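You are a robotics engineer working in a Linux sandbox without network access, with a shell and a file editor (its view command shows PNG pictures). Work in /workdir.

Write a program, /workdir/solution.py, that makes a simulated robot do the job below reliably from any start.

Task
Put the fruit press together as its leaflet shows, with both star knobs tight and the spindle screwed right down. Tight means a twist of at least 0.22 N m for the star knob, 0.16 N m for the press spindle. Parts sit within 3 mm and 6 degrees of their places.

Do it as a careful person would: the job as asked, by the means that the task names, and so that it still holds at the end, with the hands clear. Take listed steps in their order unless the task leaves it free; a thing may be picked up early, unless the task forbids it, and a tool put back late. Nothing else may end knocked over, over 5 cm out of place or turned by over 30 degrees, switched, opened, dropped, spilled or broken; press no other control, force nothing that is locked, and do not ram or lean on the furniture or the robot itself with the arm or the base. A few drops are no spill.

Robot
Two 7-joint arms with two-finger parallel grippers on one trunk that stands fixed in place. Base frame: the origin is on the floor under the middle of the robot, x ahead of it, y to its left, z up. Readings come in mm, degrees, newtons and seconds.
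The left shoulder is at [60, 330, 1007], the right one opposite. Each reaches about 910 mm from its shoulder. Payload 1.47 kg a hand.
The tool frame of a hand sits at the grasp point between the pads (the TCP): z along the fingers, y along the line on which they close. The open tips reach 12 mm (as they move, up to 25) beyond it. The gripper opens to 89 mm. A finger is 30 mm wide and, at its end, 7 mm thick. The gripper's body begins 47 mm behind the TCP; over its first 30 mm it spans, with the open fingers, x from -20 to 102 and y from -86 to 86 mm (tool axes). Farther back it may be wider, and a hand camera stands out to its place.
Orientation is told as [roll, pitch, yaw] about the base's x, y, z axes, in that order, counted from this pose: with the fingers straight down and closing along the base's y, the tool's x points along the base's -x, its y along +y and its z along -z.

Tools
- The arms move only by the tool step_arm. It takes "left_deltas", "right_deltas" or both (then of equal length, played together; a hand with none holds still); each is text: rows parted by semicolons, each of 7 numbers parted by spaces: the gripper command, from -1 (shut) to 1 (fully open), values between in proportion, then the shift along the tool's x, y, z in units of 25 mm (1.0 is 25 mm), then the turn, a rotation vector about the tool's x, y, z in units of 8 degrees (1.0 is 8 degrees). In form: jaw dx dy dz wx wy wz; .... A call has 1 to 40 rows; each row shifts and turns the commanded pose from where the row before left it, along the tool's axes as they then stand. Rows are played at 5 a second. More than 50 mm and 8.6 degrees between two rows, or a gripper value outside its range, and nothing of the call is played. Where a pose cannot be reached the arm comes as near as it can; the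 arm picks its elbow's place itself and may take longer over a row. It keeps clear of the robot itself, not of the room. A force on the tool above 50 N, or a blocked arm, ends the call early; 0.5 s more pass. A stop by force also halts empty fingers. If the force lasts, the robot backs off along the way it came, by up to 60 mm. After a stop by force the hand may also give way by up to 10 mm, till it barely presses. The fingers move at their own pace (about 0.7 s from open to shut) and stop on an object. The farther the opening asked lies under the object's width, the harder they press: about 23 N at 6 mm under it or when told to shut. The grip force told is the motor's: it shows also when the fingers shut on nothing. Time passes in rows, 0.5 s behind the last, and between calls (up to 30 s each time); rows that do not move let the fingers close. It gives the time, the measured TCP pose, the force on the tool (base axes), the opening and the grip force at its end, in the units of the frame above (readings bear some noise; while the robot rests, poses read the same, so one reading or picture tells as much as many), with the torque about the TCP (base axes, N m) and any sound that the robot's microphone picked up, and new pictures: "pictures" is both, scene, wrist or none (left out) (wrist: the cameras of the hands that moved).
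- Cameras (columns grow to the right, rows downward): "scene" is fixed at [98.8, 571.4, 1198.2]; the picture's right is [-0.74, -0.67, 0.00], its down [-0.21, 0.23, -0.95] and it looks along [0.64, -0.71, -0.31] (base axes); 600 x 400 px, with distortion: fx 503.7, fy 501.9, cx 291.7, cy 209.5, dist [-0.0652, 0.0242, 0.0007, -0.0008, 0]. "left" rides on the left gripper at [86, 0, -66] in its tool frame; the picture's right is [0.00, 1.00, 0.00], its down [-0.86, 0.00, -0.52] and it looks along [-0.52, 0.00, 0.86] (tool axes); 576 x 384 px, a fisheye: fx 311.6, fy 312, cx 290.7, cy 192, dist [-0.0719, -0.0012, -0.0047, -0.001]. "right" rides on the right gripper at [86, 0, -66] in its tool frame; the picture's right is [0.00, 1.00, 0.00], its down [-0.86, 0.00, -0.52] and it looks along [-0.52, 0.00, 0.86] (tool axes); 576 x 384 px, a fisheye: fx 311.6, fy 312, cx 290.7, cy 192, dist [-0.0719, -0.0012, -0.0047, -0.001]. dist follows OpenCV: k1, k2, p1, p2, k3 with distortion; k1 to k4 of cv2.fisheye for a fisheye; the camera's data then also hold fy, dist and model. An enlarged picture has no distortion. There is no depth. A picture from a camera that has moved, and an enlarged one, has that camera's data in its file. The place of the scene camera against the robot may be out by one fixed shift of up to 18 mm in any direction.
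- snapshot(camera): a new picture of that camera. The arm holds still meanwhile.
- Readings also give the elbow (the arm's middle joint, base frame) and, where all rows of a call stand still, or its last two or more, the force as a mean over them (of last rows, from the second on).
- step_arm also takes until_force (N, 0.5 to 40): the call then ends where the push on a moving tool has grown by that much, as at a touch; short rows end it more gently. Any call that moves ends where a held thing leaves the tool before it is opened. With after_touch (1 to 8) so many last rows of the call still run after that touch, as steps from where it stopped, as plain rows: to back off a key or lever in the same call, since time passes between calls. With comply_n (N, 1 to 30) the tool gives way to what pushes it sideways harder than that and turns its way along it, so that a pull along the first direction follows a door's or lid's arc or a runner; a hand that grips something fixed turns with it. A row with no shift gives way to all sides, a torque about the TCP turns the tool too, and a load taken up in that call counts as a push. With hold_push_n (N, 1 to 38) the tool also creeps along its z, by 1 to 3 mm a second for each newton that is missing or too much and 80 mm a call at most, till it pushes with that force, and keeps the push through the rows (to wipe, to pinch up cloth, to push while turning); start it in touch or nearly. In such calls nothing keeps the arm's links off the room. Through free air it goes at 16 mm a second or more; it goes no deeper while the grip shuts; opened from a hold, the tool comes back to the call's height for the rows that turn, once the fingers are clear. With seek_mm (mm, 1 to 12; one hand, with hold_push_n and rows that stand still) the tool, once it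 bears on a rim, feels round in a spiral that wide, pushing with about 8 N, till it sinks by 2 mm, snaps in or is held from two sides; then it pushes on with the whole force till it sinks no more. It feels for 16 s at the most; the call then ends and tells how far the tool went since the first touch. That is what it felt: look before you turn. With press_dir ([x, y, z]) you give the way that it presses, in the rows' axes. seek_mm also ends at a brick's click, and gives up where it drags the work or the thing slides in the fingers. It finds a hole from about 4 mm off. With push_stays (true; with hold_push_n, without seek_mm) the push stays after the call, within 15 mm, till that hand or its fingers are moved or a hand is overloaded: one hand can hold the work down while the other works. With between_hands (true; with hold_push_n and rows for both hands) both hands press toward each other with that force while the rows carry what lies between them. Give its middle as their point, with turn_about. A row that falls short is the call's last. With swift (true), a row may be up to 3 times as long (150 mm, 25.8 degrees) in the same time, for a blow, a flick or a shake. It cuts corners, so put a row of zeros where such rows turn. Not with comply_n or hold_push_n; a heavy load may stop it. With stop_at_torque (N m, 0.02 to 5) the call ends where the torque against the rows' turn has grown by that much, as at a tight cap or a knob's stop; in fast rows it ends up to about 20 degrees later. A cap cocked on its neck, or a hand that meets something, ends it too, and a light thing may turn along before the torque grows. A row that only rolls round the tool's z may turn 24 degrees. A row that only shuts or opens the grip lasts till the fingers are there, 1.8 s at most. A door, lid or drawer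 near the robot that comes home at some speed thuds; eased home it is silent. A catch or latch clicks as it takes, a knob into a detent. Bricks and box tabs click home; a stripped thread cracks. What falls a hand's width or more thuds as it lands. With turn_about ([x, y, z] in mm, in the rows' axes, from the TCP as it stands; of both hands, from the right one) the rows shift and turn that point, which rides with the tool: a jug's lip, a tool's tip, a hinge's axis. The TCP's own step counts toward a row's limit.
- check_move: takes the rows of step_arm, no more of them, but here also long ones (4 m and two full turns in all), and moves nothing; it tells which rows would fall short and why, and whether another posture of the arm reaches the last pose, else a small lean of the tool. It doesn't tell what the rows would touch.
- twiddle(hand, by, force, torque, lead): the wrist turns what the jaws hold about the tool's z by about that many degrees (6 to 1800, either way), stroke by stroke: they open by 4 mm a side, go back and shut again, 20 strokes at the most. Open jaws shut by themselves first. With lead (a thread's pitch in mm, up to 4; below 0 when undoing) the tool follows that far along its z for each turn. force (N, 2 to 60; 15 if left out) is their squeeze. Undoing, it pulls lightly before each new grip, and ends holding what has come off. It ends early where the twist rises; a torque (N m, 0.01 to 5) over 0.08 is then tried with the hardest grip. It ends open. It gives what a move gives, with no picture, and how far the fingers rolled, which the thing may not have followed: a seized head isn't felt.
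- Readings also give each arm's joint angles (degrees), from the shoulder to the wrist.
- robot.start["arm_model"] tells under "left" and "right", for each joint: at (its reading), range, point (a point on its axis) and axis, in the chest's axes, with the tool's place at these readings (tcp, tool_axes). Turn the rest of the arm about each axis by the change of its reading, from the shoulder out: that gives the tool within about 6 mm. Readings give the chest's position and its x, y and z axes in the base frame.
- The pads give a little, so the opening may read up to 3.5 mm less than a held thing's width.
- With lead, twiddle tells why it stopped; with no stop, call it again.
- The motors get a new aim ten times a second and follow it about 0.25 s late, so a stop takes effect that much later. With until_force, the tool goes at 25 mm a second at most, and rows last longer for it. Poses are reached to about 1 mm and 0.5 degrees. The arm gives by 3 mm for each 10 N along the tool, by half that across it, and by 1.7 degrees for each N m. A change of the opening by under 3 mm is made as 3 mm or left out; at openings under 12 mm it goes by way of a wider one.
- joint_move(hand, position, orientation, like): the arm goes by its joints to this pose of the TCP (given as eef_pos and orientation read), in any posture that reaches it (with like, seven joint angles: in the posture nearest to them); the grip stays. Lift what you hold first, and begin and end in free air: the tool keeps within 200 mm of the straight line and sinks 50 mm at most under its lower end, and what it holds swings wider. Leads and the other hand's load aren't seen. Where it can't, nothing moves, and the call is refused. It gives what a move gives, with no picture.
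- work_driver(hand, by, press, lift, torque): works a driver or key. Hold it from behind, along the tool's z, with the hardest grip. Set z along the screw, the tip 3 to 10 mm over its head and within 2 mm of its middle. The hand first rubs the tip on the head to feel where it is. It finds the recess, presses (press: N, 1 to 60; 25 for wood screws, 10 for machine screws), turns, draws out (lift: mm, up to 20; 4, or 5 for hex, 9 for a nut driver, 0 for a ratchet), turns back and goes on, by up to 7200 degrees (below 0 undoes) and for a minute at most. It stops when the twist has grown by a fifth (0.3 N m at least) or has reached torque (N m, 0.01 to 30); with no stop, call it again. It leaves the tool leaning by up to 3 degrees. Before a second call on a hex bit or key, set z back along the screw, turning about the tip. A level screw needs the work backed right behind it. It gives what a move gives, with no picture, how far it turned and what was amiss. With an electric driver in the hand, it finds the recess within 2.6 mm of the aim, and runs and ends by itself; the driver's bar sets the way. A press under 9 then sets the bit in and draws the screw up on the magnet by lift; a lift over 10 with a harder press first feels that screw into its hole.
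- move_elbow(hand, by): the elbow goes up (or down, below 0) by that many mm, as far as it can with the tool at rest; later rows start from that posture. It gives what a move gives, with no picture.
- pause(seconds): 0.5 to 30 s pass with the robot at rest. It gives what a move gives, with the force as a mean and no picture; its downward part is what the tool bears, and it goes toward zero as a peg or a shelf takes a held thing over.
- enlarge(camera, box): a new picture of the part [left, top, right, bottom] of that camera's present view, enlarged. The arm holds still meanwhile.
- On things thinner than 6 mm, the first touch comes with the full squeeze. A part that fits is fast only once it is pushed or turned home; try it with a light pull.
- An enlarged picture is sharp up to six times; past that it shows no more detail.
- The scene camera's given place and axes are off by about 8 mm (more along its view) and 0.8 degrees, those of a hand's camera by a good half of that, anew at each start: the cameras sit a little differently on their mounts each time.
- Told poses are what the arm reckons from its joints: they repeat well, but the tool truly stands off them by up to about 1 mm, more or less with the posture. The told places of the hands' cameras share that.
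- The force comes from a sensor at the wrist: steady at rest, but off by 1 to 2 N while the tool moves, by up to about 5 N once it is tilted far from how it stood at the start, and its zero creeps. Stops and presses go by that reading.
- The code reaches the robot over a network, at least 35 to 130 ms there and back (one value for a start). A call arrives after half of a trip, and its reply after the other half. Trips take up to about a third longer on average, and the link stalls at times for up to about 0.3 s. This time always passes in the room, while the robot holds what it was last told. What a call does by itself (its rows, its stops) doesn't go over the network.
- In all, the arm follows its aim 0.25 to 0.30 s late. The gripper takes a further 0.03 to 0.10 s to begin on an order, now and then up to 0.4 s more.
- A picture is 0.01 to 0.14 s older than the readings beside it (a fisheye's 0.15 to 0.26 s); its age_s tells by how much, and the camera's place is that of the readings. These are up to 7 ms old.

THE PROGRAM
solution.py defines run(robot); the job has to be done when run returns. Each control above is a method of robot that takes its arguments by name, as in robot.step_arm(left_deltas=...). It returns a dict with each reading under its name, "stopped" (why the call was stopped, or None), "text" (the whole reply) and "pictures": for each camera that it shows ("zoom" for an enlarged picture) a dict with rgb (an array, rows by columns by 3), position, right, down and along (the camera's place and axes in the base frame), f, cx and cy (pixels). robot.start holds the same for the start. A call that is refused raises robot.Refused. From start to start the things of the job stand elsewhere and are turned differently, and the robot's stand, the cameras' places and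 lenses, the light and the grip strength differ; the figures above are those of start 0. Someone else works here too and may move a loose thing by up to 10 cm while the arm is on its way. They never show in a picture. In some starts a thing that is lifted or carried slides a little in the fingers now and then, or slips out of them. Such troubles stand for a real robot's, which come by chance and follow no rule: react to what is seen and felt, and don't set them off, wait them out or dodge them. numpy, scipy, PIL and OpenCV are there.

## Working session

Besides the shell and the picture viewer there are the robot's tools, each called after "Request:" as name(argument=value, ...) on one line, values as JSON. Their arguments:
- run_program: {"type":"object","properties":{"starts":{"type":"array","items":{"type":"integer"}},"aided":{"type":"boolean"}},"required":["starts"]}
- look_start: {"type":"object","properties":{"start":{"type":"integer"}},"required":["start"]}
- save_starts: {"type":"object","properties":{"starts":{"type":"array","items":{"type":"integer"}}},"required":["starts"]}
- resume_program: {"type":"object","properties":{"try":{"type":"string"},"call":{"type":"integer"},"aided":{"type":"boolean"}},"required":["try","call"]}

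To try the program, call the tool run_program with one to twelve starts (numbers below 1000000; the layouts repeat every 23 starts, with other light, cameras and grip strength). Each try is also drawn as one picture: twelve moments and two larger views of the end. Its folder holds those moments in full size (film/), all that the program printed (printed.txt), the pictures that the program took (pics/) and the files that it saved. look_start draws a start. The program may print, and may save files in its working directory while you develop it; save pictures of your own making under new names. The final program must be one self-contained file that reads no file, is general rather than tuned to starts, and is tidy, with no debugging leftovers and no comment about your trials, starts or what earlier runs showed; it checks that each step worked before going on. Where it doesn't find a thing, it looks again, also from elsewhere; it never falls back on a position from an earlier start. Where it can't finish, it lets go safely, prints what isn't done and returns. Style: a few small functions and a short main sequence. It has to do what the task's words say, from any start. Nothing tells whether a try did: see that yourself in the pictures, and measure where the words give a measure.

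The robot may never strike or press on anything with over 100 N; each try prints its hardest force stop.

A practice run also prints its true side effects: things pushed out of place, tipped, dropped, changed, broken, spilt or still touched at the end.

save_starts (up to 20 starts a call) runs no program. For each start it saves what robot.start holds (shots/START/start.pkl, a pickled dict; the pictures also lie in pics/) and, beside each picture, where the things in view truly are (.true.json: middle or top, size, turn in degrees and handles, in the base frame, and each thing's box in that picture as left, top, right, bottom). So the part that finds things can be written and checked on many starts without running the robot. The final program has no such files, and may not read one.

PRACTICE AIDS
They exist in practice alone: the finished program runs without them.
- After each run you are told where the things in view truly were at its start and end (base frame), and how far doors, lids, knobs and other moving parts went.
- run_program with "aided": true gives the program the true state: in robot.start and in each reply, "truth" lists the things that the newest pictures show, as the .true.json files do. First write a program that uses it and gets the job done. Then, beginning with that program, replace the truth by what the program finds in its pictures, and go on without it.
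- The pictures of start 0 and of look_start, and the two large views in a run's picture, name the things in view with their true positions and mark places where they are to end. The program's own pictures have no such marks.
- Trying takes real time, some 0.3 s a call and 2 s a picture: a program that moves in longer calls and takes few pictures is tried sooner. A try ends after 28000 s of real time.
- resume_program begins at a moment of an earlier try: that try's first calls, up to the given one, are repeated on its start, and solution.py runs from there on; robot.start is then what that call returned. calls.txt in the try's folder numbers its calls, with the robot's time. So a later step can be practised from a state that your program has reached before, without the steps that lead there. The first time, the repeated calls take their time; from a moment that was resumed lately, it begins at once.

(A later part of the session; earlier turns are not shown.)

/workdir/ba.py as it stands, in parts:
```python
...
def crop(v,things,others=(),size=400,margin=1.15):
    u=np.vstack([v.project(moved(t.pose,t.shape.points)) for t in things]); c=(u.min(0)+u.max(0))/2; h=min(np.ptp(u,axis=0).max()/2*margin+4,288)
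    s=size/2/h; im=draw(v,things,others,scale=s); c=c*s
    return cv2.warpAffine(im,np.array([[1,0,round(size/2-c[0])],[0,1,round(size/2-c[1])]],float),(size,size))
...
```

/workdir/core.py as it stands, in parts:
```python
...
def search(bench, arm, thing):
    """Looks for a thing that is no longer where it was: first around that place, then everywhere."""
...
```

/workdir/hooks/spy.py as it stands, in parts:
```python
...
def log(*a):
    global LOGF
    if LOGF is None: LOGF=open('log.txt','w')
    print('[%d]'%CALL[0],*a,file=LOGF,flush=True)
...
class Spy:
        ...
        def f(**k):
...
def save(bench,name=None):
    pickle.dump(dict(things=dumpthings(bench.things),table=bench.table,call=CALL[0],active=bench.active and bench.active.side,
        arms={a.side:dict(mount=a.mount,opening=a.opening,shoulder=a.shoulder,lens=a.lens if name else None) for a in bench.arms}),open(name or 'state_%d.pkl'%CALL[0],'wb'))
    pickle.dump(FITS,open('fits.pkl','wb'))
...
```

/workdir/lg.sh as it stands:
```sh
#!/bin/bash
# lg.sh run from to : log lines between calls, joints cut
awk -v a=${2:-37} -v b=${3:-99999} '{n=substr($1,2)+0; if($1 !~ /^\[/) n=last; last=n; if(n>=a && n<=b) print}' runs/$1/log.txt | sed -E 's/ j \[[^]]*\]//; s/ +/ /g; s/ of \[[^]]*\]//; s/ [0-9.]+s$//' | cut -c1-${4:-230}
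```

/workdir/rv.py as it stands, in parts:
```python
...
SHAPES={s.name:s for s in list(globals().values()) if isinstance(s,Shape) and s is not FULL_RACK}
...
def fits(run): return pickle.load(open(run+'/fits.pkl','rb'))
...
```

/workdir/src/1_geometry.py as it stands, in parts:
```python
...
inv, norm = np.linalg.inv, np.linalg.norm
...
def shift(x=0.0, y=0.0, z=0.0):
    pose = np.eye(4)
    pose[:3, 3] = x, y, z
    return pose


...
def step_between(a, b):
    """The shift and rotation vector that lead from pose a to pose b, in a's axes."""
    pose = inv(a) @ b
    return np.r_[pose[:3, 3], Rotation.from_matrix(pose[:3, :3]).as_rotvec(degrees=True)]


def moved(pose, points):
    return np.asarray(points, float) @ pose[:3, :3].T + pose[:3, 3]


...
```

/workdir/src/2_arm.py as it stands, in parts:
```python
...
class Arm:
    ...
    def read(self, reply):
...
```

Request:
run_program(starts=[0,1,2,7,8,9], aided=true)

```text
start 0: the program ran to its end; ended at 894 s after 449 calls; force stops 0; side effects: none; picture: runs/014_start0/film.png
truly, at the start (base frame, mm): basket stave middle [634.0, 200.0, 796.0], turned -90.0 degrees; basket stave middle [634.0, 162.0, 796.0], turned -90.0 degrees; basket stave middle [634.0, 124.0, 796.0], turned -90.0 degrees; basket stave middle [634.0, 86.0, 796.0], turned -90.0 degrees; basket stave middle [634.0, 48.0, 796.0], turned -90.0 degrees; basket stave middle [634.0, 10.0, 796.0], turned -90.0 degrees; basket stave middle [706.0, 200.0, 796.0], turned -90.0 degrees; basket stave middle [706.0, 162.0, 796.0], turned -90.0 degrees; basket stave middle [706.0, 124.0, 796.0], turned -90.0 degrees; basket stave middle [706.0, 86.0, 796.0], turned -90.0 degrees; basket stave middle [706.0, 48.0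, 796.0], turned -90.0 degrees; basket stave middle [706.0, 10.0, 796.0], turned -90.0 degrees; basket hoop middle [765.0, -576.0, 749.0], turned 96.0 degrees; pressing plate middle [857.0, 110.0, 782.0], turned -90.0 degrees; press crossbeam middle [540.0, -156.0, 754.0], turned 87.0 degrees; spacer sleeve middle [614.0, -167.0, 770.0], turned 116.0 degrees
truly, at the end (base frame, mm): basket stave middle [673.0, -230.0, 817.0], turned 120.0 degrees; basket stave middle [695.0, -252.0, 817.0], turned 150.0 degrees; basket stave middle [777.0, -230.0, 817.0], turned -120.0 degrees; basket stave middle [754.0, -148.0, 817.0], turned 151.0 degrees; basket stave middle [725.0, -260.0, 817.0], turned -180.0 degrees; basket stave middle [755.0, -251.0, 817.0], turned -150.0 degrees; basket stave middle [665.0, -200.0, 817.0], turned -90.0 degrees; basket stave middle [674.0, -170.0, 817.0], turned -120.0 degrees; basket stave middle [695.0, -148.0, 817.0], turned -150.0 degrees; basket stave middle [726.0, -140.0, 817.0], turned 180.0 degrees; basket stave middle [777.0, -170.0, 817.0], turned -60.0 degrees; basket stave middle [786.0, -200.0, 817.0], turned -90.0 degrees; basket hoop middle [726.0, -199.0, 862.0], turned 127.0 degrees; pressing plate middle [725.0, -201.0, 828.0], turned -97.0 degrees; press crossbeam middle [725.0, -199.0, 914.0], turned 90.0 degrees; spacer sleeve middle [724.0, -318.0, 870.0], turned 113.0 degrees
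FAIL Trouble('the right arm fell short')

start 1: the program ran to its end; ended at 356 s after 197 calls; force stops 0; side effects: none; picture: runs/014_start1/film.png
truly, at the start (base frame, mm): basket stave middle [634.0, 300.0, 796.0], turned -90.0 degrees; basket stave middle [634.0, 262.0, 796.0], turned -90.0 degrees; basket stave middle [634.0, 224.0, 796.0], turned -90.0 degrees; basket stave middle [634.0, 186.0, 796.0], turned -90.0 degrees; basket stave middle [634.0, 148.0, 796.0], turned -90.0 degrees; basket stave middle [634.0, 110.0, 796.0], turned -90.0 degrees; basket stave middle [706.0, 300.0, 796.0], turned -90.0 degrees; basket stave middle [706.0, 262.0, 796.0], turned -90.0 degrees; basket stave middle [706.0, 224.0, 796.0], turned -90.0 degrees; basket stave middle [706.0, 186.0, 796.0], turned -90.0 degrees; basket stave middle [706.0, 148.0, 796.0], turned -90.0 degrees; basket stave middle [706.0, 110.0, 796.0], turned -90.0 degrees; basket hoop middle [804.0, -349.0, 749.0], turned 16.0 degrees; pressing plate middle [908.0, 213.0, 782.0], turned -119.0 degrees; press crossbeam middle [562.0, -51.0, 754.0], turned -95.0 degrees; spacer sleeve middle [598.0, 395.0, 770.0], turned 135.0 degrees
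truly, at the end (base frame, mm): basket stave middle [634.0, 300.0, 796.0], turned -90.0 degrees; basket stave middle [777.0, 156.0, 749.0], turned 22.0 degrees; basket stave middle [725.0, -160.0, 817.0], turned -180.0 degrees; basket stave middle [777.0, -130.0, 817.0], turned -120.0 degrees; basket stave middle [755.0, -48.0, 817.0], turned -30.0 degrees; basket stave middle [756.0, -152.0, 817.0], turned -150.0 degrees; basket stave middle [694.0, -153.0, 817.0], turned -30.0 degrees; basket stave middle [673.0, -130.0, 817.0], turned -60.0 degrees; basket stave middle [726.0, -41.0, 817.0], turned 0.0 degrees; basket stave middle [695.0, -49.0, 817.0], turned 30.0 degrees; basket stave middle [777.0, -70.0, 817.0], turned -60.0 degrees; basket stave middle [785.0, -100.0, 817.0], turned -91.0 degrees; basket hoop middle [804.0, -349.0, 749.0], turned 16.0 degrees; pressing plate middle [908.0, 213.0, 782.0], turned -119.0 degrees; press crossbeam middle [562.0, -51.0, 754.0], turned -95.0 degrees; spacer sleeve middle [598.0, 395.0, 770.0], turned 135.0 degrees
FAIL Trouble('the left arm was stopped: stopped in row 10 (left hand): the held thing left the tool; the commanded pose is now the measured one')

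start 2: the program ran to its end; ended at 390 s after 214 calls; force stops 0; side effects: none; picture: runs/014_start2/film.png
truly, at the start (base frame, mm): basket stave middle [634.0, 300.0, 796.0], turned -90.0 degrees; basket stave middle [634.0, 262.0, 796.0], turned -90.0 degrees; basket stave middle [634.0, 224.0, 796.0], turned -90.0 degrees; basket stave middle [634.0, 186.0, 796.0], turned -90.0 degrees; basket stave middle [634.0, 148.0, 796.0], turned -90.0 degrees; basket stave middle [634.0, 110.0, 796.0], turned -90.0 degrees; basket stave middle [706.0, 300.0, 796.0], turned -90.0 degrees; basket stave middle [706.0, 262.0, 796.0], turned -90.0 degrees; basket stave middle [706.0, 224.0, 796.0], turned -90.0 degrees; basket stave middle [706.0, 186.0, 796.0], turned -90.0 degrees; basket stave middle [706.0, 148.0, 796.0], turned -90.0 degrees; basket stave middle [706.0, 110.0, 796.0], turned -90.0 degrees; basket hoop middle [786.0, -358.0, 749.0], turned 160.0 degrees; pressing plate middle [884.0, 251.0, 782.0], turned -135.0 degrees; press crossbeam middle [545.0, -54.0, 754.0], turned -98.0 degrees; spacer sleeve middle [523.0, 122.0, 770.0], turned 20.0 degrees
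truly, at the end (base frame, mm): basket stave middle [588.0, 171.0, 757.0], turned -90.0 degrees; basket stave middle [673.0, -71.0, 817.0], turned -120.0 degrees; basket stave middle [725.0, -161.0, 817.0], turned -180.0 degrees; basket stave middle [777.0, -130.0, 817.0], turned -120.0 degrees; basket stave middle [755.0, -49.0, 817.0], turned -30.0 degrees; basket stave middle [755.0, -152.0, 817.0], turned -150.0 degrees; basket stave middle [695.0, -152.0, 817.0], turned -30.0 degrees; basket stave middle [674.0, -130.0, 817.0], turned -60.0 degrees; basket stave middle [725.0, -40.0, 817.0], turned 0.0 degrees; basket stave middle [695.0, -48.0, 817.0], turned 30.0 degrees; basket stave middle [777.0, -70.0, 817.0], turned -60.0 degrees; basket stave middle [785.0, -100.0, 817.0], turned -90.0 degrees; basket hoop middle [786.0, -358.0, 749.0], turned 160.0 degrees; pressing plate middle [884.0, 251.0, 782.0], turned -135.0 degrees; press crossbeam middle [545.0, -54.0, 754.0], turned -98.0 degrees; spacer sleeve middle [523.0, 122.0, 770.0], turned 20.0 degrees
FAIL Trouble('the left arm was stopped: stopped in row 8 (left hand): the held thing left the tool; the commanded pose is now the measured one')

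start 7: the program ran to its end; ended at 659 s after 366 calls; force stops 0; side effects: none; picture: runs/014_start7/film.png
truly, at the start (base frame, mm): basket stave middle [634.0, 250.0, 796.0], turned -90.0 degrees; basket stave middle [634.0, 212.0, 796.0], turned -90.0 degrees; basket stave middle [634.0, 174.0, 796.0], turned -90.0 degrees; basket stave middle [634.0, 136.0, 796.0], turned -90.0 degrees; basket stave middle [634.0, 98.0, 796.0], turned -90.0 degrees; basket stave middle [634.0, 60.0, 796.0], turned -90.0 degrees; basket stave middle [706.0, 250.0, 796.0], turned -90.0 degrees; basket stave middle [706.0, 212.0, 796.0], turned -90.0 degrees; basket stave middle [706.0, 174.0, 796.0], turned -90.0 degrees; basket stave middle [706.0, 136.0, 796.0], turned -90.0 degrees; basket stave middle [706.0, 98.0, 796.0], turned -90.0 degrees; basket stave middle [706.0, 60.0, 796.0], turned -90.0 degrees; basket hoop middle [798.0, -435.0, 749.0], turned 159.0 degrees; pressing plate middle [907.0, 159.0, 782.0], turned -75.0 degrees; press crossbeam middle [540.0, -145.0, 754.0], turned 99.0 degrees; spacer sleeve middle [552.0, 87.0, 770.0], turned -52.0 degrees
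truly, at the end (base frame, mm): basket stave middle [674.0, -180.0, 817.0], turned -60.0 degrees; basket stave middle [695.0, -202.0, 817.0], turned 150.0 degrees; basket stave middle [725.0, -210.0, 817.0], turned -180.0 degrees; basket stave middle [777.0, -180.0, 817.0], turned -120.0 degrees; basket stave middle [755.0, -202.0, 817.0], turned -150.0 degrees; basket stave middle [785.0, -150.0, 817.0], turned -90.0 degrees; basket stave middle [725.0, -90.0, 817.0], turned 0.0 degrees; basket stave middle [666.0, -151.0, 817.0], turned -90.0 degrees; basket stave middle [673.0, -120.0, 817.0], turned -120.0 degrees; basket stave middle [695.0, -98.0, 817.0], turned -150.0 degrees; basket stave middle [777.0, -120.0, 817.0], turned -59.0 degrees; basket stave middle [755.0, -99.0, 817.0], turned -29.0 degrees; basket hoop middle [726.0, -150.0, 862.0], turned -97.0 degrees; pressing plate middle [725.0, -149.0, 828.0], turned -69.0 degrees; press crossbeam middle [725.0, -150.0, 914.0], turned 90.0 degrees; spacer sleeve middle [724.0, -32.0, 870.0], turned -143.0 degrees
FAIL Trouble('the right arm fell short')

start 8: the program ran to its end; ended at 676 s after 365 calls; force stops 0; side effects: none; picture: runs/014_start8/film.png
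truly, at the start (base frame, mm): basket stave middle [634.0, 350.0, 796.0], turned -90.0 degrees; basket stave middle [634.0, 312.0, 796.0], turned -90.0 degrees; basket stave middle [634.0, 274.0, 796.0], turned -90.0 degrees; basket stave middle [634.0, 236.0, 796.0], turned -90.0 degrees; basket stave middle [634.0, 198.0, 796.0], turned -90.0 degrees; basket stave middle [634.0, 160.0, 796.0], turned -90.0 degrees; basket stave middle [706.0, 350.0, 796.0], turned -90.0 degrees; basket stave middle [706.0, 312.0, 796.0], turned -90.0 degrees; basket stave middle [706.0, 274.0, 796.0], turned -90.0 degrees; basket stave middle [706.0, 236.0, 796.0], turned -90.0 degrees; basket stave middle [706.0, 198.0, 796.0], turned -90.0 degrees; basket stave middle [706.0, 160.0, 796.0], turned -90.0 degrees; basket hoop middle [782.0, -359.0, 749.0], turned 4.0 degrees; pressing plate middle [837.0, 311.0, 782.0], turned -149.0 degrees; press crossbeam middle [565.0, -26.0, 754.0], turned -93.0 degrees; spacer sleeve middle [506.0, -88.0, 770.0], turned 67.0 degrees
truly, at the end (base frame, mm): basket stave middle [695.0, 1.0, 817.0], turned 31.0 degrees; basket stave middle [665.0, -50.0, 817.0], turned -89.0 degrees; basket stave middle [673.0, -21.0, 817.0], turned -120.0 degrees; basket stave middle [777.0, -20.0, 817.0], turned -60.0 degrees; basket stave middle [776.0, -81.0, 817.0], turned -121.0 degrees; basket stave middle [785.0, -51.0, 817.0], turned -90.0 degrees; basket stave middle [755.0, -102.0, 817.0], turned -149.0 degrees; basket stave middle [725.0, -110.0, 817.0], turned 0.0 degrees; basket stave middle [695.0, -103.0, 817.0], turned -30.0 degrees; basket stave middle [673.0, -80.0, 817.0], turned -60.0 degrees; basket stave middle [725.0, 9.0,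 817.0], turned 0.0 degrees; basket stave middle [755.0, 1.0, 817.0], turned -30.0 degrees; basket hoop middle [725.0, -51.0, 862.0], turned 11.0 degrees; pressing plate middle [725.0, -50.0, 828.0], turned -172.0 degrees; press crossbeam middle [726.0, -51.0, 914.0], turned -90.0 degrees; spacer sleeve middle [726.0, 68.0, 870.0], turned 22.0 degrees
FAIL Trouble('the left arm fell short')

start 9: the program ran to its end; ended at 705 s after 367 calls; force stops 0; side effects: none; picture: runs/014_start9/film.png
truly, at the start (base frame, mm): basket stave middle [634.0, 350.0, 796.0], turned -90.0 degrees; basket stave middle [634.0, 312.0, 796.0], turned -90.0 degrees; basket stave middle [634.0, 274.0, 796.0], turned -90.0 degrees; basket stave middle [634.0, 236.0, 796.0], turned -90.0 degrees; basket stave middle [634.0, 198.0, 796.0], turned -90.0 degrees; basket stave middle [634.0, 160.0, 796.0], turned -90.0 degrees; basket stave middle [706.0, 350.0, 796.0], turned -90.0 degrees; basket stave middle [706.0, 312.0, 796.0], turned -90.0 degrees; basket stave middle [706.0, 274.0, 796.0], turned -90.0 degrees; basket stave middle [706.0, 236.0, 796.0], turned -90.0 degrees; basket stave middle [706.0, 198.0, 796.0], turned -90.0 degrees; basket stave middle [706.0, 160.0, 796.0], turned -90.0 degrees; basket hoop middle [785.0, -322.0, 749.0], turned 180.0 degrees; pressing plate middle [905.0, 213.0, 782.0], turned 15.0 degrees; press crossbeam middle [569.0, -104.0, 754.0], turned 99.0 degrees; spacer sleeve middle [537.0, 412.0, 770.0], turned 108.0 degrees
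truly, at the end (base frame, mm): basket stave middle [725.0, 9.0, 817.0], turned 0.0 degrees; basket stave middle [695.0, 1.0, 817.0], turned 30.0 degrees; basket stave middle [665.0, -50.0, 817.0], turned -90.0 degrees; basket stave middle [673.0, -20.0, 817.0], turned -120.0 degrees; basket stave middle [777.0, -81.0, 817.0], turned -121.0 degrees; basket stave middle [785.0, -50.0, 817.0], turned -90.0 degrees; basket stave middle [674.0, -80.0, 817.0], turned 120.0 degrees; basket stave middle [755.0, -102.0, 817.0], turned -150.0 degrees; basket stave middle [726.0, -111.0, 817.0], turned 0.0 degrees; basket stave middle [695.0, -102.0, 817.0], turned -30.0 degrees; basket stave middle [777.0, -20.0, 817.0], turned -60.0 degrees; basket stave middle [755.0, 1.0, 817.0], turned -30.0 degrees; basket hoop middle [725.0, -50.0, 862.0], turned -165.0 degrees; pressing plate middle [728.0, -50.0, 828.0], turned 30.0 degrees; press crossbeam middle [725.0, -50.0, 914.0], turned 90.0 degrees; spacer sleeve middle [725.0, 68.0, 870.0], turned -27.0 degrees
FAIL Trouble('the left arm fell short')
```

```bash
cd /workdir; for s in 0 7 8 9; do echo == $s; grep -v "^ \|truth-fit" runs/014_start$s/log.txt | tail -12 | sed -E 's/ +/ /g' | cut -c1-330; done
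```

```text
== 0
[442] r t876 1 [721.5 -334.4 964.2] [0.4 30.0 -101.7] F [3.2 0.8 0.0] T [-0.12 -0.04 -0.04] w 32.3 j [-47 57 68 69 -23 72 -71]
[443] r t880 19 {'stop_at_torque': 0.2} [718.0 -302.8 963.6] [0.0 29.7 115.5] F [-4.4 11.3 0.1] T [-0.07 0.33 -0.06] w 32.3 j [-3 33 20 78 -43 69 94]
[444] r t882 1 [717.9 -303.2 963.6] [0.0 29.8 115.4] F [1.1 0.4 -0.8] T [-0.10 0.13 -0.08] w 46.4 j [-3 33 20 78 -43 69 94]
[445] r t884 8 {'swift': True} [720.1 -334.4 963.2] [0.5 29.9 -101.4] F [0.4 1.1 0.1] T [-0.14 0.05 0.03] w 46.4 j [-47 56 67 70 -22 72 -71]
[446] r t885 1 [721.2 -335.5 964.5] [0.7 29.9 -101.1] F [3.1 0.6 0.8] T [-0.08 -0.04 -0.06] w 32.3 j [-47 56 67 69 -22 72 -72]
[447] r t890 19 {'stop_at_torque': 0.2} [717.3 -301.9 963.8] [0.1 29.7 115.8] F [-3.9 12.5 0.3] T [-0.04 0.43 -0.02] w 32.3 j [-3 33 20 78 -43 69 94]
[448] r t891 1 [717.3 -301.7 963.7] [0.1 29.7 115.8] F [1.1 0.5 -1.0] T [-0.12 0.12 -0.09] w 46.4 j [-3 33 20 78 -43 69 94]
[449] r t894 8 {'swift': True} [719.8 -335.7 963.2] [0.5 29.9 -101.3] F [0.3 0.8 -0.5] T [-0.03 0.04 0.03] w 46.4 j [-47 56 67 70 -22 72 -71]
[449] Traceback (most recent call last):
<run_path>.Trouble: the right arm fell short

[449] END real 1690
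== 7
[359] r t644 1 [723.9 -36.7 960.3] [0.2 39.5 -107.9] F [-3.9 -0.6 0.6] T [0.08 -0.04 0.01] w 33.6 j [-20 50 55 79 -9 42 -52]
[360] r t647 14 {'stop_at_torque': 0.2} [721.6 -29.1 960.2] [0.6 40.7 143.3] F [0.5 -10.2 -0.5] T [0.07 -0.15 0.09] w 33.6 j [46 46 -20 64 -28 60 82]
[361] r t649 1 [721.6 -29.3 960.4] [0.5 40.7 143.2] F [-0.9 -0.4 -0.1] T [0.10 -0.09 0.09] w 46.5 j [46 46 -20 64 -28 60 83]
[362] r t651 6 {'swift': True} [725.7 -37.2 960.0] [0.2 39.7 -108.6] F [0.0 -0.4 0.1] T [0.08 0.02 0.01] w 46.5 j [-22 52 59 79 -15 42 -49]
[363] r t652 1 [724.3 -35.5 960.4] [-0.1 39.7 -108.5] F [-2.1 1.4 0.2] T [0.09 0.07 0.02] w 33.6 j [-22 52 59 79 -15 42 -49]
[364] r t655 14 {'stop_at_torque': 0.2} [722.8 -30.3 960.0] [0.6 40.8 143.1] F [-0.6 -11.9 0.0] T [0.13 -0.18 0.06] w 33.6 j [42 46 -13 63 -33 62 85]
[365] r t657 1 [722.9 -30.7 960.1] [0.4 40.7 143.0] F [-0.5 -0.2 -0.1] T [0.08 -0.06 0.07] w 45.5 j [42 45 -13 64 -33 62 85]
[366] r t659 6 {'swift': True} [725.9 -36.4 959.4] [0.2 39.2 -108.6] F [0.0 -0.1 0.1] T [0.05 0.03 -0.01] w 45.5 j [-23 55 62 78 -20 43 -46]
[366] Traceback (most recent call last):
<run_path>.Trouble: the right arm fell short

[366] END real 1285
== 8
[358] l t661 1 [720.1 63.9 959.9] [-0.1 39.6 -144.3] F [-3.6 1.5 0.5] T [0.05 -0.05 0.01] w 33.6 j [66 52 -56 76 6 50 63]
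[359] l t664 14 {'stop_at_torque': 0.2} [723.4 72.7 960.4] [0.3 40.5 107.2] F [-2.8 -8.3 0.4] T [0.04 -0.14 0.12] w 33.6 j [-3 37 22 80 30 47 -78]
[360] l t666 1 [723.4 72.6 960.6] [0.1 40.5 107.0] F [-0.6 -0.6 0.3] T [0.08 -0.04 0.12] w 45.6 j [-3 37 22 80 30 47 -78]
[361] l t668 6 {'swift': True} [721.2 63.1 959.2] [0.0 39.6 -144.4] F [-0.6 -0.2 -0.3] T [0.03 -0.10 0.01] w 45.6 j [69 56 -63 75 15 51 58]
[362] l t669 1 [721.0 64.5 959.6] [-0.4 39.6 -144.3] F [-5.5 2.5 0.4] T [0.03 -0.07 -0.01] w 33.6 j [69 56 -63 75 15 52 58]
[363] l t673 14 {'stop_at_torque': 0.2} [723.6 72.2 960.0] [0.7 40.6 107.5] F [-3.7 -9.5 0.4] T [-0.05 -0.08 0.11] w 33.6 j [6 36 10 79 39 50 -82]
[364] l t674 1 [723.6 72.1 960.2] [0.6 40.6 107.4] F [-0.9 -0.5 0.0] T [0.04 -0.09 0.14] w 45.6 j [6 36 10 79 39 50 -82]
[365] l t676 6 {'swift': True} [722.8 63.2 958.9] [0.1 39.5 -144.4] F [-0.8 0.1 -0.3] T [0.00 -0.10 -0.02] w 45.6 j [70 59 -66 75 20 52 56]
[365] Traceback (most recent call last):
<run_path>.Trouble: the left arm fell short

[365] END real 1295
== 9
[360] l t690 1 [715.0 63.0 955.6] [0.1 29.4 -152.5] F [-0.6 0.8 -0.2] T [-0.01 -0.02 -0.04] w 33.2 j [55 42 -39 76 2 51 54]
[361] l t693 14 {'stop_at_torque': 0.2} [722.8 79.3 955.4] [0.6 30.7 100.1] F [8.3 -1.9 -0.1] T [0.03 0.16 0.12] w 33.2 j [7 41 9 68 25 62 -77]
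[362] l t694 1 [722.8 79.2 955.4] [0.6 30.7 99.9] F [0.0 0.1 0.1] T [0.02 0.02 -0.01] w 46.5 j [7 41 9 67 25 62 -77]
[363] l t696 6 {'swift': True} [714.5 63.5 954.0] [0.6 29.4 -152.2] F [0.0 0.3 -0.3] T [0.02 0.00 -0.03] w 46.5 j [56 42 -40 77 3 50 54]
[364] l t698 1 [714.9 63.1 954.7] [0.2 29.3 -152.5] F [-0.2 0.5 1.8] T [-0.03 0.00 -0.06] w 34.0 j [55 42 -40 76 3 50 54]
[365] l t701 14 {'stop_at_torque': 0.2} [722.8 79.0 954.6] [0.5 30.5 100.1] F [9.0 -1.7 0.4] T [-0.05 -0.02 0.10] w 34.0 j [7 41 9 68 26 62 -77]
[366] l t703 1 [722.8 79.0 954.4] [0.6 30.5 100.1] F [0.0 0.2 -0.1] T [-0.01 0.04 -0.01] w 46.0 j [8 41 9 67 26 62 -77]
[367] l t705 6 {'swift': True} [714.3 62.6 952.6] [0.2 29.4 -152.2] F [-0.3 0.0 -0.5] T [0.02 -0.03 -0.03] w 46.0 j [56 43 -41 77 4 50 54]
[367] Traceback (most recent call last):
<run_path>.Trouble: the left arm fell short

[367] END real 1330
```

```bash
cd /workdir && for s in 1 2; do echo == $s; grep -v "^ " runs/014_start$s/log.txt | tail -13 | sed -E 's/ +/ /g; s/ j \[[^]]*\]//' | cut -c1-230; done
```

```text
== 1
[190] TAKE stave l w24 lean25 corner(-0 -3 89) take(634 261 h-0 c3.0) put(673 -71 780 h-30 c4.6) total 10.8
[191] l t347 10 [633.5 261.9 917.8] [0.1 25.2 -180.0] F [-1.8 0.0 1.7] T [0.00 -0.14 -0.01] w 28.9
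[192] fit stave pics 192 1 at [633.8 261.3 745.0] step [-0.1 -0.2 0.0 0.0 0.0 -0.0] of [4 4 0 0 0 5] score 0.90 share 0.77 0.0s
[192] truth-fit [0.2 0.7 1.0] tilt 0 vs 0.0 yaw 0.1
[193] l t349 4 [634.1 261.4 902.2] [-0.4 25.0 179.8] F [-1.7 0.1 1.8] T [-0.02 -0.13 -0.01] w 28.9
[194] l t351 6 {'until_force': 6} [633.7 260.7 862.8] [0.1 25.1 -180.0] F [-1.9 0.1 2.2] T [0.00 -0.15 -0.02] w 28.9
[195] l t352 1 [633.6 260.7 862.9] [0.1 25.1 -180.0] F [-1.8 0.0 2.2] T [0.01 -0.14 -0.01] w 24.0
[196] l t354 5 [634.2 261.4 888.0] [0.1 25.1 -180.0] F [-1.9 0.1 1.4] T [-0.01 -0.17 -0.01] w 24.0
[197] l t356 14 [658.3 56.8 999.4] [-0.2 24.9 161.3] F [-1.3 -0.3 1.7] T [0.07 -0.10 0.03] w 0.0 heard: thud stopped in row 10 (left hand): the held thing left the tool; the commanded pose is now the measured one
[197] Traceback (most recent call last):
<run_path>.Trouble: the left arm was stopped: stopped in row 10 (left hand): the held thing left the tool; the commanded pose is now the measured one

[197] END real 628
== 2
[207] r t378 14 [618.7 -539.3 1081.0] [0.1 25.3 179.9] F [0.6 -0.3 0.5] T [0.02 0.09 0.01] w 16.8
[208] l t381 12 [633.9 304.4 919.6] [-0.1 40.0 89.4] F [0.2 -0.1 -0.3] T [-0.01 0.02 0.01] w 16.8
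[209] fit stave pics 209 1 at [633.7 298.9 746.2] step [-0.0 -0.6 0.0 0.0 0.0 0.3] of [4 4 0 0 0 5] score 0.98 share 0.90 0.0s
[209] truth-fit [0.3 1.1 -0.2] tilt 0 vs 0.0 yaw -0.0
[210] l t382 4 [634.0 304.5 903.1] [0.0 40.1 90.0] F [0.2 0.0 -0.2] T [-0.01 0.03 0.01] w 16.8
[211] l t385 6 {'until_force': 6} [633.5 304.1 864.5] [0.0 40.0 90.0] F [0.2 -0.1 0.1] T [0.02 0.04 0.01] w 16.8
[212] l t386 1 [633.6 304.3 864.5] [0.0 40.0 90.3] F [0.0 -0.2 0.0] T [0.03 0.01 0.02] w 10.1
[213] l t387 5 [633.5 304.3 889.6] [-0.1 40.0 90.3] F [0.1 0.4 -0.6] T [-0.08 0.01 0.01] w 10.1
[214] l t390 16 [648.6 111.9 961.0] [0.0 40.0 90.3] F [0.1 0.0 0.0] T [0.00 0.02 0.01] w 0.0 stopped in row 8 (left hand): the held thing left the tool; the commanded pose is now the measured one
[214] Traceback (most recent call last):
<run_path>.Trouble: the left arm was stopped: stopped in row 8 (left hand): the held thing left the tool; the commanded pose is now the measured one

[214] END real 684
```

```bash
cd /workdir && grep -n "PUT_IN star" runs/014_start0/log.txt; ./lg.sh 014_start0 318 440 175 | grep -v "truth-fit" | head -62
```

```text
473:[297] PUT_IN star knob [725.1 -82.3 931.8] real 1127
568:[388] PUT_IN star knob [725.8 -318.3 931.8] real 1507
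[318] r t601 14 [725.0 -95.2 1019.9] [-0.1 39.9 -87.0] F [-0.3 0.4 0.5] T [-0.06 -0.03 0.00] w 46.4
[319] r t604 7 {'until_force': 6} [724.5 -94.7 965.7] [-0.2 39.9 -87.1] F [0.0 0.2 0.3] T [-0.02 0.00 0.03] w 46.4
[320] twist 0.040
[321] r t606 2 {'swift': True} [724.3 -94.2 965.4] [-0.1 39.9 -87.0] F [-0.1 -0.1 0.3] T [0.02 -0.01 0.02] w 46.4
[322] r t608 1 [725.5 -94.8 965.6] [0.2 39.9 -87.0] F [2.9 0.2 0.7] T [-0.04 -0.12 -0.05] w 32.8
[323] r t612 19 {'stop_at_torque': 0.2} [716.8 -71.6 965.3] [0.4 39.7 129.4] F [-2.1 -0.6 0.5] T [-0.13 0.17 -0.13] w 32.8
[324] r t614 1 [716.7 -71.7 965.2] [0.3 39.8 129.4] F [1.3 -0.2 -0.8] T [-0.03 0.10 -0.08] w 46.0
[325] r t616 8 {'swift': True} [724.4 -94.5 964.0] [0.1 40.0 -87.1] F [0.1 0.1 0.4] T [-0.02 0.02 0.04] w 46.0
[326] r t618 1 [725.7 -94.1 964.4] [0.3 40.0 -86.9] F [3.6 1.7 0.3] T [-0.02 -0.04 -0.06] w 33.2
[327] r t622 19 {'stop_at_torque': 0.2} [717.3 -72.3 963.7] [0.3 39.8 129.4] F [-3.0 -1.9 0.3] T [-0.19 0.35 -0.14] w 32.8
[328] r t624 1 [717.3 -72.4 963.6] [0.3 39.8 129.4] F [1.4 0.1 -1.1] T [-0.09 0.09 -0.11] w 46.0
[329] r t626 8 {'swift': True} [724.4 -94.4 963.7] [0.1 40.2 -87.0] F [0.0 0.4 0.5] T [-0.06 0.01 0.03] w 46.0
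[330] r t627 1 [725.5 -94.5 963.7] [0.1 40.0 -87.3] F [3.4 0.9 0.2] T [0.07 -0.16 0.02] w 32.8
[331] r t632 19 {'stop_at_torque': 0.2} [717.3 -71.9 963.4] [0.1 39.6 128.9] F [-4.6 -1.5 1.0] T [-0.19 0.32 -0.12] w 32.3
[332] r t633 1 [717.2 -72.0 963.3] [0.1 39.6 128.9] F [1.1 0.2 -1.5] T [-0.13 0.04 -0.09] w 45.5
[333] r t636 8 {'swift': True} [725.3 -94.0 962.9] [0.1 40.2 -87.0] F [0.0 0.1 0.3] T [0.00 0.01 0.04] w 45.5
[334] r t637 1 [725.4 -94.2 963.2] [0.2 40.2 -87.0] F [0.1 0.2 0.3] T [0.00 0.01 0.03] w 33.2
[335] r t641 19 {'stop_at_torque': 0.2} [717.7 -72.4 962.8] [-0.4 39.4 128.4] F [-6.5 -2.7 -0.4] T [-0.06 0.19 -0.14] w 33.2
[336] r t643 1 [717.7 -72.4 962.9] [-0.6 39.4 128.1] F [1.3 0.2 -1.3] T [-0.10 0.08 -0.11] w 46.0
[337] r t645 8 {'swift': True} [725.7 -94.8 961.6] [0.2 40.3 -87.2] F [-0.2 0.4 0.2] T [-0.05 0.00 0.01] w 46.0
[338] r t646 1 [725.5 -94.6 961.4] [0.1 40.2 -87.2] F [-0.1 0.2 0.1] T [-0.02 -0.02 0.01] w 32.8
[339] r t651 19 {'stop_at_torque': 0.2} [717.6 -72.2 961.1] [0.1 39.5 128.8] F [-6.2 -3.9 -1.3] T [-0.03 0.26 -0.14] w 32.8
[340] r t652 1 [717.6 -72.2 961.3] [0.0 39.5 128.7] F [1.3 -0.1 -1.2] T [-0.07 0.07 -0.10] w 46.0
[341] r t655 8 {'swift': True} [725.2 -93.9 960.7] [-0.1 40.4 -87.3] F [0.3 0.5 -0.1] T [-0.03 0.04 0.07] w 46.0
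[342] r t656 1 [725.8 -94.6 960.8] [-0.2 40.4 -87.4] F [1.2 0.7 0.1] T [-0.02 -0.01 0.01] w 32.8
[343] r t660 19 {'stop_at_torque': 0.2} [717.4 -72.0 960.4] [0.3 39.6 128.7] F [-8.4 -4.6 0.1] T [-0.09 0.26 -0.21] w 32.8
[344] r t662 1 [717.3 -72.1 960.4] [0.2 39.6 128.7] F [1.3 0.1 -1.3] T [-0.10 0.08 -0.11] w 46.0
[345] r t664 8 {'swift': True} [726.0 -94.4 960.2] [-0.3 40.1 -87.4] F [-0.2 0.5 -0.1] T [-0.03 -0.02 0.02] w 46.0
[346] r t666 1 [726.0 -94.4 960.3] [-0.3 40.1 -87.4] F [-0.2 0.5 0.0] T [-0.02 -0.05 -0.02] w 33.2
[347] r t670 19 {'stop_at_torque': 0.2} [717.2 -72.3 959.7] [0.2 39.6 128.7] F [-6.9 -3.4 -0.5] T [-0.08 0.24 -0.24] w 33.2
[348] r t672 1 [717.2 -72.4 959.8] [0.1 39.6 128.6] F [1.5 -0.1 -1.3] T [-0.08 0.09 -0.11] w 46.4
[349] r t674 8 {'swift': True} [725.9 -94.5 959.5] [-0.1 40.6 -87.5] F [0.0 0.5 -0.1] T [-0.01 0.01 0.03] w 46.4
[350] r t675 1 [725.7 -94.7 959.8] [0.0 40.3 -87.5] F [0.8 0.9 0.3] T [-0.02 0.11 0.01] w 33.7
[351] r t680 19 {'stop_at_torque': 0.2} [717.1 -71.9 959.6] [0.2 39.4 128.4] F [-10.1 -2.3 2.0] T [-0.24 0.35 -0.24] w 33.2
[352] r t681 1 [717.0 -72.0 959.6] [0.1 39.4 128.3] F [1.5 0.3 -1.2] T [-0.11 0.10 -0.13] w 46.0
[353] r t684 8 {'swift': True} [726.3 -94.4 958.0] [-0.3 40.6 -87.7] F [-0.1 0.5 0.0] T [-0.03 -0.01 0.02] w 46.0
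[354] r t685 1 [725.7 -94.5 958.8] [-0.1 40.5 -87.5] F [-0.7 0.3 0.2] T [-0.05 -0.01 0.02] w 33.7
[355] r t690 19 {'stop_at_torque': 0.2} [717.7 -72.1 958.5] [0.4 39.4 128.9] F [-7.9 -1.6 0.4] T [-0.22 0.40 -0.21] w 33.7
[356] r t691 1 [717.7 -72.2 958.6] [0.3 39.5 128.8] F [1.5 0.4 -1.2] T [-0.11 0.10 -0.14] w 46.4
[357] r t694 8 {'swift': True} [725.9 -94.1 957.5] [-0.2 40.7 -87.6] F [-0.1 0.2 0.2] T [-0.02 -0.01 0.01] w 46.4
[358] r t695 1 [725.5 -94.4 957.4] [-0.4 40.6 -87.7] F [-2.5 -0.2 0.3] T [-0.05 0.10 0.09] w 33.2
[359] r t699 19 {'stop_at_torque': 0.2} [717.9 -72.7 956.8] [0.3 39.0 128.8] F [-7.0 -1.7 -1.0] T [-0.14 0.39 -0.19] w 32.8
[360] r t701 1 [717.9 -72.7 957.0] [0.2 39.0 128.7] F [1.6 0.6 -1.3] T [-0.16 0.12 -0.16] w 46.0
[361] r t703 8 {'swift': True} [726.8 -94.4 956.4] [-0.1 40.5 -87.6] F [0.1 0.4 0.0] T [-0.01 0.01 0.04] w 46.0
[362] r t704 1 [725.7 -94.2 956.4] [-0.3 40.5 -87.6] F [-2.6 -0.3 0.6] T [-0.01 0.04 0.07] w 33.2
[363] r t709 19 {'stop_at_torque': 0.2} [718.1 -72.9 956.2] [-0.1 39.1 128.1] F [-12.1 -3.4 -1.2] T [0.05 0.21 -0.22] w 32.8
[364] r t710 1 [718.1 -73.0 956.3] [-0.2 39.1 127.9] F [1.2 0.5 -1.1] T [-0.14 0.08 -0.13] w 46.0
[365] r t713 8 {'swift': True} [726.6 -95.0 955.9] [0.0 40.5 -87.7] F [-0.1 0.6 -0.1] T [-0.04 0.02 0.03] w 46.0
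[366] r t715 1 [725.8 -95.0 956.0] [-0.3 40.4 -87.5] F [-3.4 -0.4 0.2] T [-0.01 0.02 0.09] w 33.2
[367] r t719 19 {'stop_at_torque': 0.2} [717.7 -72.4 955.6] [0.2 39.3 128.6] F [-8.6 -2.3 0.2] T [-0.13 0.38 -0.23] w 33.2
[368] r t720 1 [717.7 -72.5 955.8] [0.2 39.3 128.5] F [1.7 0.3 -1.3] T [-0.13 0.12 -0.15] w 46.4
[369] r t723 8 {'swift': True} [726.9 -94.8 955.2] [-0.1 40.7 -87.7] F [0.1 0.7 -0.2] T [-0.03 0.01 0.03] w 46.4
[370] r t725 1 [725.8 -95.3 955.3] [-0.4 40.6 -87.5] F [-4.4 -0.7 0.7] T [-0.08 -0.04 0.11] w 33.7
[371] r t729 19 {'stop_at_torque': 0.2} [717.9 -72.5 954.9] [0.2 39.0 128.4] F [-11.3 -2.9 1.1] T [-0.07 0.37 -0.24] w 33.7
[372] r t731 1 [717.8 -72.6 955.0] [0.2 39.0 128.3] F [1.6 0.4 -1.1] T [-0.12 0.12 -0.13] w 45.5
[373] r t733 8 {'swift': True} [727.8 -95.4 954.1] [-0.3 40.7 -87.8] F [0.1 0.4 -0.1] T [-0.01 0.02 0.04] w 45.5
[374] r t735 1 [725.9 -94.5 954.4] [-0.5 40.5 -87.4] F [-5.4 -0.6 0.9] T [-0.15 -0.07 0.11] w 33.7
[375] r t739 19 {'stop_at_torque': 0.2} [717.9 -72.4 953.8] [0.5 39.0 128.5] F [-10.9 -3.2 0.7] T [-0.06 0.39 -0.27] w 33.7
[376] r t741 1 [717.8 -72.5 953.9] [0.4 39.0 128.5] F [1.6 -0.2 -1.1] T [-0.05 0.12 -0.11] w 46.0
[377] r t744 8 {'swift': True} [727.7 -95.5 952.9] [-0.1 40.5 -87.6] F [-0.2 0.7 0.1] T [-0.07 -0.01 0.02] w 46.0
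[378] r t744 1 [726.0 -94.3 954.0] [-0.3 40.5 -87.7] F [-6.2 -0.4 0.8] T [-0.10 -0.08 0.08] w 34.1
[379] r t750 19 {'stop_at_torque': 0.2} [723.8 -80.2 953.6] [0.4 39.8 128.4] F [-0.3 -8.5 -0.8] T [-0.27 0.21 0.07] w 32.8
```

```bash
cd /workdir && ls runs/014_start1/film | tail -4; python - <<'E'
from PIL import Image
import glob
ims=[]
for s in(1,2):
    im=Image.open(f'runs/014_start{s}/film.png'); print(im.size); w,h=im.size
    ims.append(im.crop((0,int(h*0.6),w,h)))
W=ims[0].width; out=Image.new('RGB',(W,sum(i.height for i in ims))); y=0
for i in ims: out.paste(i,(0,y)); y+=i.height
out.save('tmp/f.png')
E
```

```text
08_206s.png
09_252s.png
10_314s.png
11_356s.png
(1280, 1000)
(1280, 1000)
```

View /workdir/tmp/f.png

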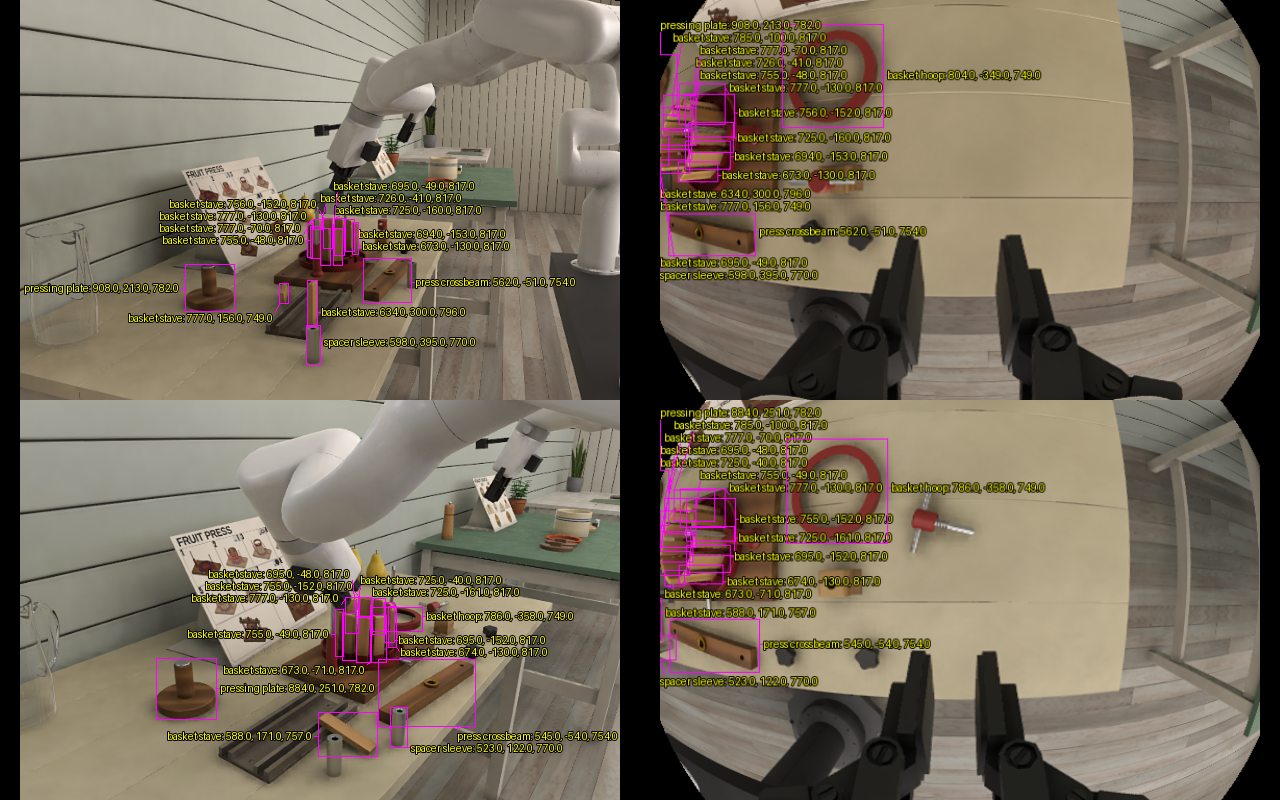

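```bash
cd /workdir && cat > st.py <<'E'
"""summary of fits and events in runs"""
from rv import *
import sys,re,os
np.set_printoptions(suppress=True,linewidth=200)
for run in sorted(sum((glob.glob('runs/'+a+'*') for a in sys.argv[1:]),[])):
    if not os.path.exists(run+'/fits.pkl'): continue
    F=[f for f in fits(run) if len(f['views'])==1 and f['views'][0][0]>36]; print('==',run)
    def step(f):
        fr=shift(*moved(f['before'],SHAPES[f['shape']].middle)) if f['frame'] is None else f['frame']; return step_between(fr,f['after']@inv(f['before'])@fr)
    for i,f in enumerate(F):
        s=step(f); c=f['views'][0][0]; sp=f['spans']; tag=None
        if sp[0]==8 and f['frame'] is not None:
            g=F[i-1]
            if .8*f['score']>g['score'] or max(f['score'],g['score'])<.6: tag='SLID still %.2f'%g['score']
        elif f['frame'] is None and (f['score']<.62 or norm(s[:3])>2.6): tag={4:'hover',2.5:'host',2:'after'}.get(sp[0],'?')
        if tag: print('  ',c,f['shape'],tag,'%.2f sh %.2f'%(f['score'],f['share']),s.round(1))
    L=open(run+'/log.txt').read().split('\n')
    ev=[l.split()[0]+k for l in L for k,p in(('seek','seek_mm'),('thud','thud'),('left','left the tool'),('click','click'),('crack','crack'),('REF','REFUSED'),('short','fell short'),('50N','above 50')) if p in l and l.startswith('[')]
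    print('   events',*ev)
    Fm=[(max(abs(float(x)) for x in m.group(2).split()),m.group(1)) for l in L for m in [re.search(r'^(\[\d+\]).* F \[([^]]*)\]',l)] if m]
    print('   max force',sorted(Fm)[-3:])
E
python st.py 014
```

```text
== runs/014_start0
   51 stave after 0.99 sh 0.77 [ 1.1  0.4  2.8 -0.1  0.   0.3]
   81 stave after 0.99 sh 0.87 [ 0.4 -0.4  3.1  0.2  0.   0.5]
   96 stave after 0.99 sh 0.89 [ 0.2  0.2  3.9 -0.1 -0.  -0.3]
   111 stave after 1.00 sh 0.89 [ 0.3  0.3  3.1 -0.1  0.   0.4]
   126 stave after 0.98 sh 0.89 [0.1 0.2 3.3 0.  0.  0.2]
   141 stave after 0.99 sh 0.77 [ 0.7  0.8  3.4 -0.1 -0.1 -0.1]
   156 stave after 1.00 sh 1.00 [-0.6  0.5  4.2 -0.2 -0.3 -0.2]
   171 stave after 0.97 sh 0.89 [ 0.5  0.7  2.8 -0.1  0.2  0. ]
   186 stave after 1.00 sh 1.00 [-0.3  0.8  3.9 -0.4 -0.1 -0.1]
   201 stave after 1.00 sh 0.76 [-0.6  0.8  4.2 -0.2 -0.1 -0.2]
   216 stave after 1.00 sh 0.76 [-0.8  0.2  3.9 -0.1 -0.2 -0. ]
   218 hoop hover 0.58 sh 0.85 [ 0.3 -0.4  0.   0.   0.   0. ]
   234 pressing plate hover 0.59 sh 0.85 [ 1.2 -0.3  0.   0.   0.  -0. ]
   247 pressing plate after 0.65 sh 0.83 [-0.6 -0.8  4.7  0.7  0.3  0. ]
   305 star knob SLID still 0.48 0.64 sh 0.94 [ 1.3  0.9 -0.7 -0.5  0.2  0.1]
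   396 star knob SLID still 0.42 0.58 sh 0.92 [ 1.7  0.8 -1.5 -0.3  0.8  0. ]
   events [261]seek [294]seek
   max force [(11.3, '[443]'), (12.1, '[363]'), (12.5, '[447]')]
== runs/014_start1
   51 stave after 1.00 sh 0.76 [ 0.3  0.3  3.  -0.1  0.  -0.6]
   81 stave after 1.00 sh 0.76 [-0.   0.5  2.7 -0.1  0.  -0.2]
   111 stave after 1.00 sh 1.00 [ 0.1  0.3  3.8 -0.2  0.1  0.2]
   127 stave after 1.00 sh 0.89 [-0.4  0.1  3.4 -0.  -0.1 -0.1]
   143 stave after 1.00 sh 1.00 [-0.4 -0.   3.5  0.  -0.2 -0. ]
   159 stave after 1.00 sh 0.89 [-0.4  0.3  3.4 -0.1 -0.1  0.2]
   175 stave after 1.00 sh 0.89 [ 0.5 -0.4  3.  -0.   0.1 -0.1]
   190 stave after 1.00 sh 1.00 [ 0.1 -0.   3.8  0.   0.  -0.2]
   events [172]seek [197]thud [197]left
   max force [(4.9, '[63]'), (5.9, '[187]'), (6.0, '[156]')]
== runs/014_start2
   51 stave after 0.99 sh 0.77 [ 0.3  1.7  2.7 -0.1 -0.1  0.2]
   81 stave after 1.00 sh 0.76 [ 0.3  1.   2.5 -0.2 -0.1  0.1]
   98 stave hover 0.88 sh 1.00 [-1.2  3.   0.   0.   0.   0.3]
   111 stave after 1.00 sh 0.90 [ 0.4  0.7  2.8 -0.3 -0.1  0.3]
   130 stave hover 0.78 sh 0.75 [0.8 2.6 0.  0.  0.  0.2]
   143 stave after 0.99 sh 0.75 [ 0.4  1.1  3.3 -0.3 -0.1 -0.1]
   182 stave SLID still 0.56 0.80 sh 0.67 [-2.1  0.3  2.9 -0.2 -1.8  0.1]
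   193 stave hover 0.85 sh 1.00 [-1.3  3.2  0.   0.   0.   0.4]
   206 stave after 1.00 sh 1.00 [-0.2  0.6  3.4 -0.3 -0.1  0.1]
   events [187]seek [214]left
   max force [(2.5, '[156]'), (3.8, '[48]'), (4.1, '[203]')]
== runs/014_start7
   157 stave after 1.00 sh 1.00 [ 0.3  0.2  3.7 -0.1  0.1 -0.1]
   165 stave SLID still 0.73 0.93 sh 0.73 [-5.3  0.6  6.1 -0.2 -4.2  0. ]
   173 stave after 1.00 sh 1.00 [-0.2  0.7  3.5 -0.3 -0.1  0.3]
   204 stave after 1.00 sh 1.00 [ 0.1  0.2  2.8 -0.1  0.1  0.1]
   220 stave after 0.96 sh 0.90 [ 0.2 -0.6  4.3  0.1  0.  -0.1]
   223 hoop hover 0.59 sh 0.83 [-0.1 -2.4  0.   0.   0.  -0. ]
   252 pressing plate after 0.76 sh 0.85 [ 0.6  1.6  4.3 -0.5  0.5 -0. ]
   events [170]seek [296]seek
   max force [(9.4, '[356]'), (10.2, '[360]'), (11.9, '[364]')]
== runs/014_start8
   51 stave after 1.00 sh 0.76 [ 0.5  0.3  3.  -0.2 -0.  -0.4]
   67 stave after 1.00 sh 1.00 [ 0.2 -0.3  4.4  0.1  0.1  1.3]
   82 stave after 1.00 sh 0.88 [1.3 0.7 2.9 0.2 0.1 0.4]
   98 stave after 0.99 sh 0.88 [-0.7  1.   2.6 -0.3 -0.2 -0.4]
   114 stave after 1.00 sh 1.00 [-0.   0.   4.6 -0.   0.   0.2]
   129 stave after 0.99 sh 0.90 [ 0.1 -0.7  4.7  0.1  0.   0.5]
   145 stave after 1.00 sh 0.75 [-0.2  1.6  3.7 -0.6 -0.3  0.4]
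   161 stave after 1.00 sh 0.90 [ 0.2  0.2  3.9  0.  -0.1  0.4]
   176 stave after 1.00 sh 0.89 [ 1.   0.2  3.2 -0.1  0.2  0.5]
   191 stave after 1.00 sh 0.89 [ 0.1  0.3  3.1 -0.1 -0.   0.8]
   206 stave after 0.97 sh 0.77 [0.6 0.  3.9 0.2 0.  0.4]
   224 hoop hover 0.57 sh 0.84 [1.1 1.4 0.  0.  0.  0. ]
   253 pressing plate after 0.60 sh 0.88 [0.6 0.5 4.  0.  0.1 0. ]
   269 sleeve after 0.88 sh 0.91 [-0.7  1.8  2.3 -0.5 -0.   0. ]
   271 sleeve hover 0.96 sh 1.00 [-1.8  2.8  0.   0.   0.   0. ]
   286 crossbeam hover 0.98 sh 0.81 [-0.2  2.6  0.   0.   0.   0.3]
   308 star knob SLID still 0.57 0.59 sh 0.94 [-0.2 -0.5 -0.   0.3  1.7 -0.1]
   events [297]seek
   max force [(8.3, '[359]'), (8.9, '[355]'), (9.5, '[363]')]
== runs/014_start9
   51 stave after 1.00 sh 0.76 [ 1.5 -1.1  2.9  0.3  0.1  0.2]
   67 stave after 1.00 sh 1.00 [-0.6 -0.2  2.8  0.1 -0.3  0. ]
   85 stave hover 0.93 sh 0.89 [ 2.  -1.9  0.   0.   0.  -0.2]
   98 stave after 0.99 sh 0.89 [ 0.4 -0.7  3.9  0.2  0.  -0. ]
   145 stave after 1.00 sh 1.00 [-0.1 -0.5  4.2  0.2 -0.   0.1]
   208 stave after 1.00 sh 0.76 [ 0.4 -0.6  3.3 -0.1 -0.4  0.4]
   224 stave after 0.98 sh 0.88 [-0.9 -0.4  3.1  0.1 -0.1  0.3]
   312 star knob SLID still 0.56 0.76 sh 0.97 [ 0.7  0.9 -1.  -0.4  0.8  0.1]
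   events [174]seek [301]seek
   max force [(8.2, '[353]'), (8.3, '[361]'), (9.0, '[365]')]
```

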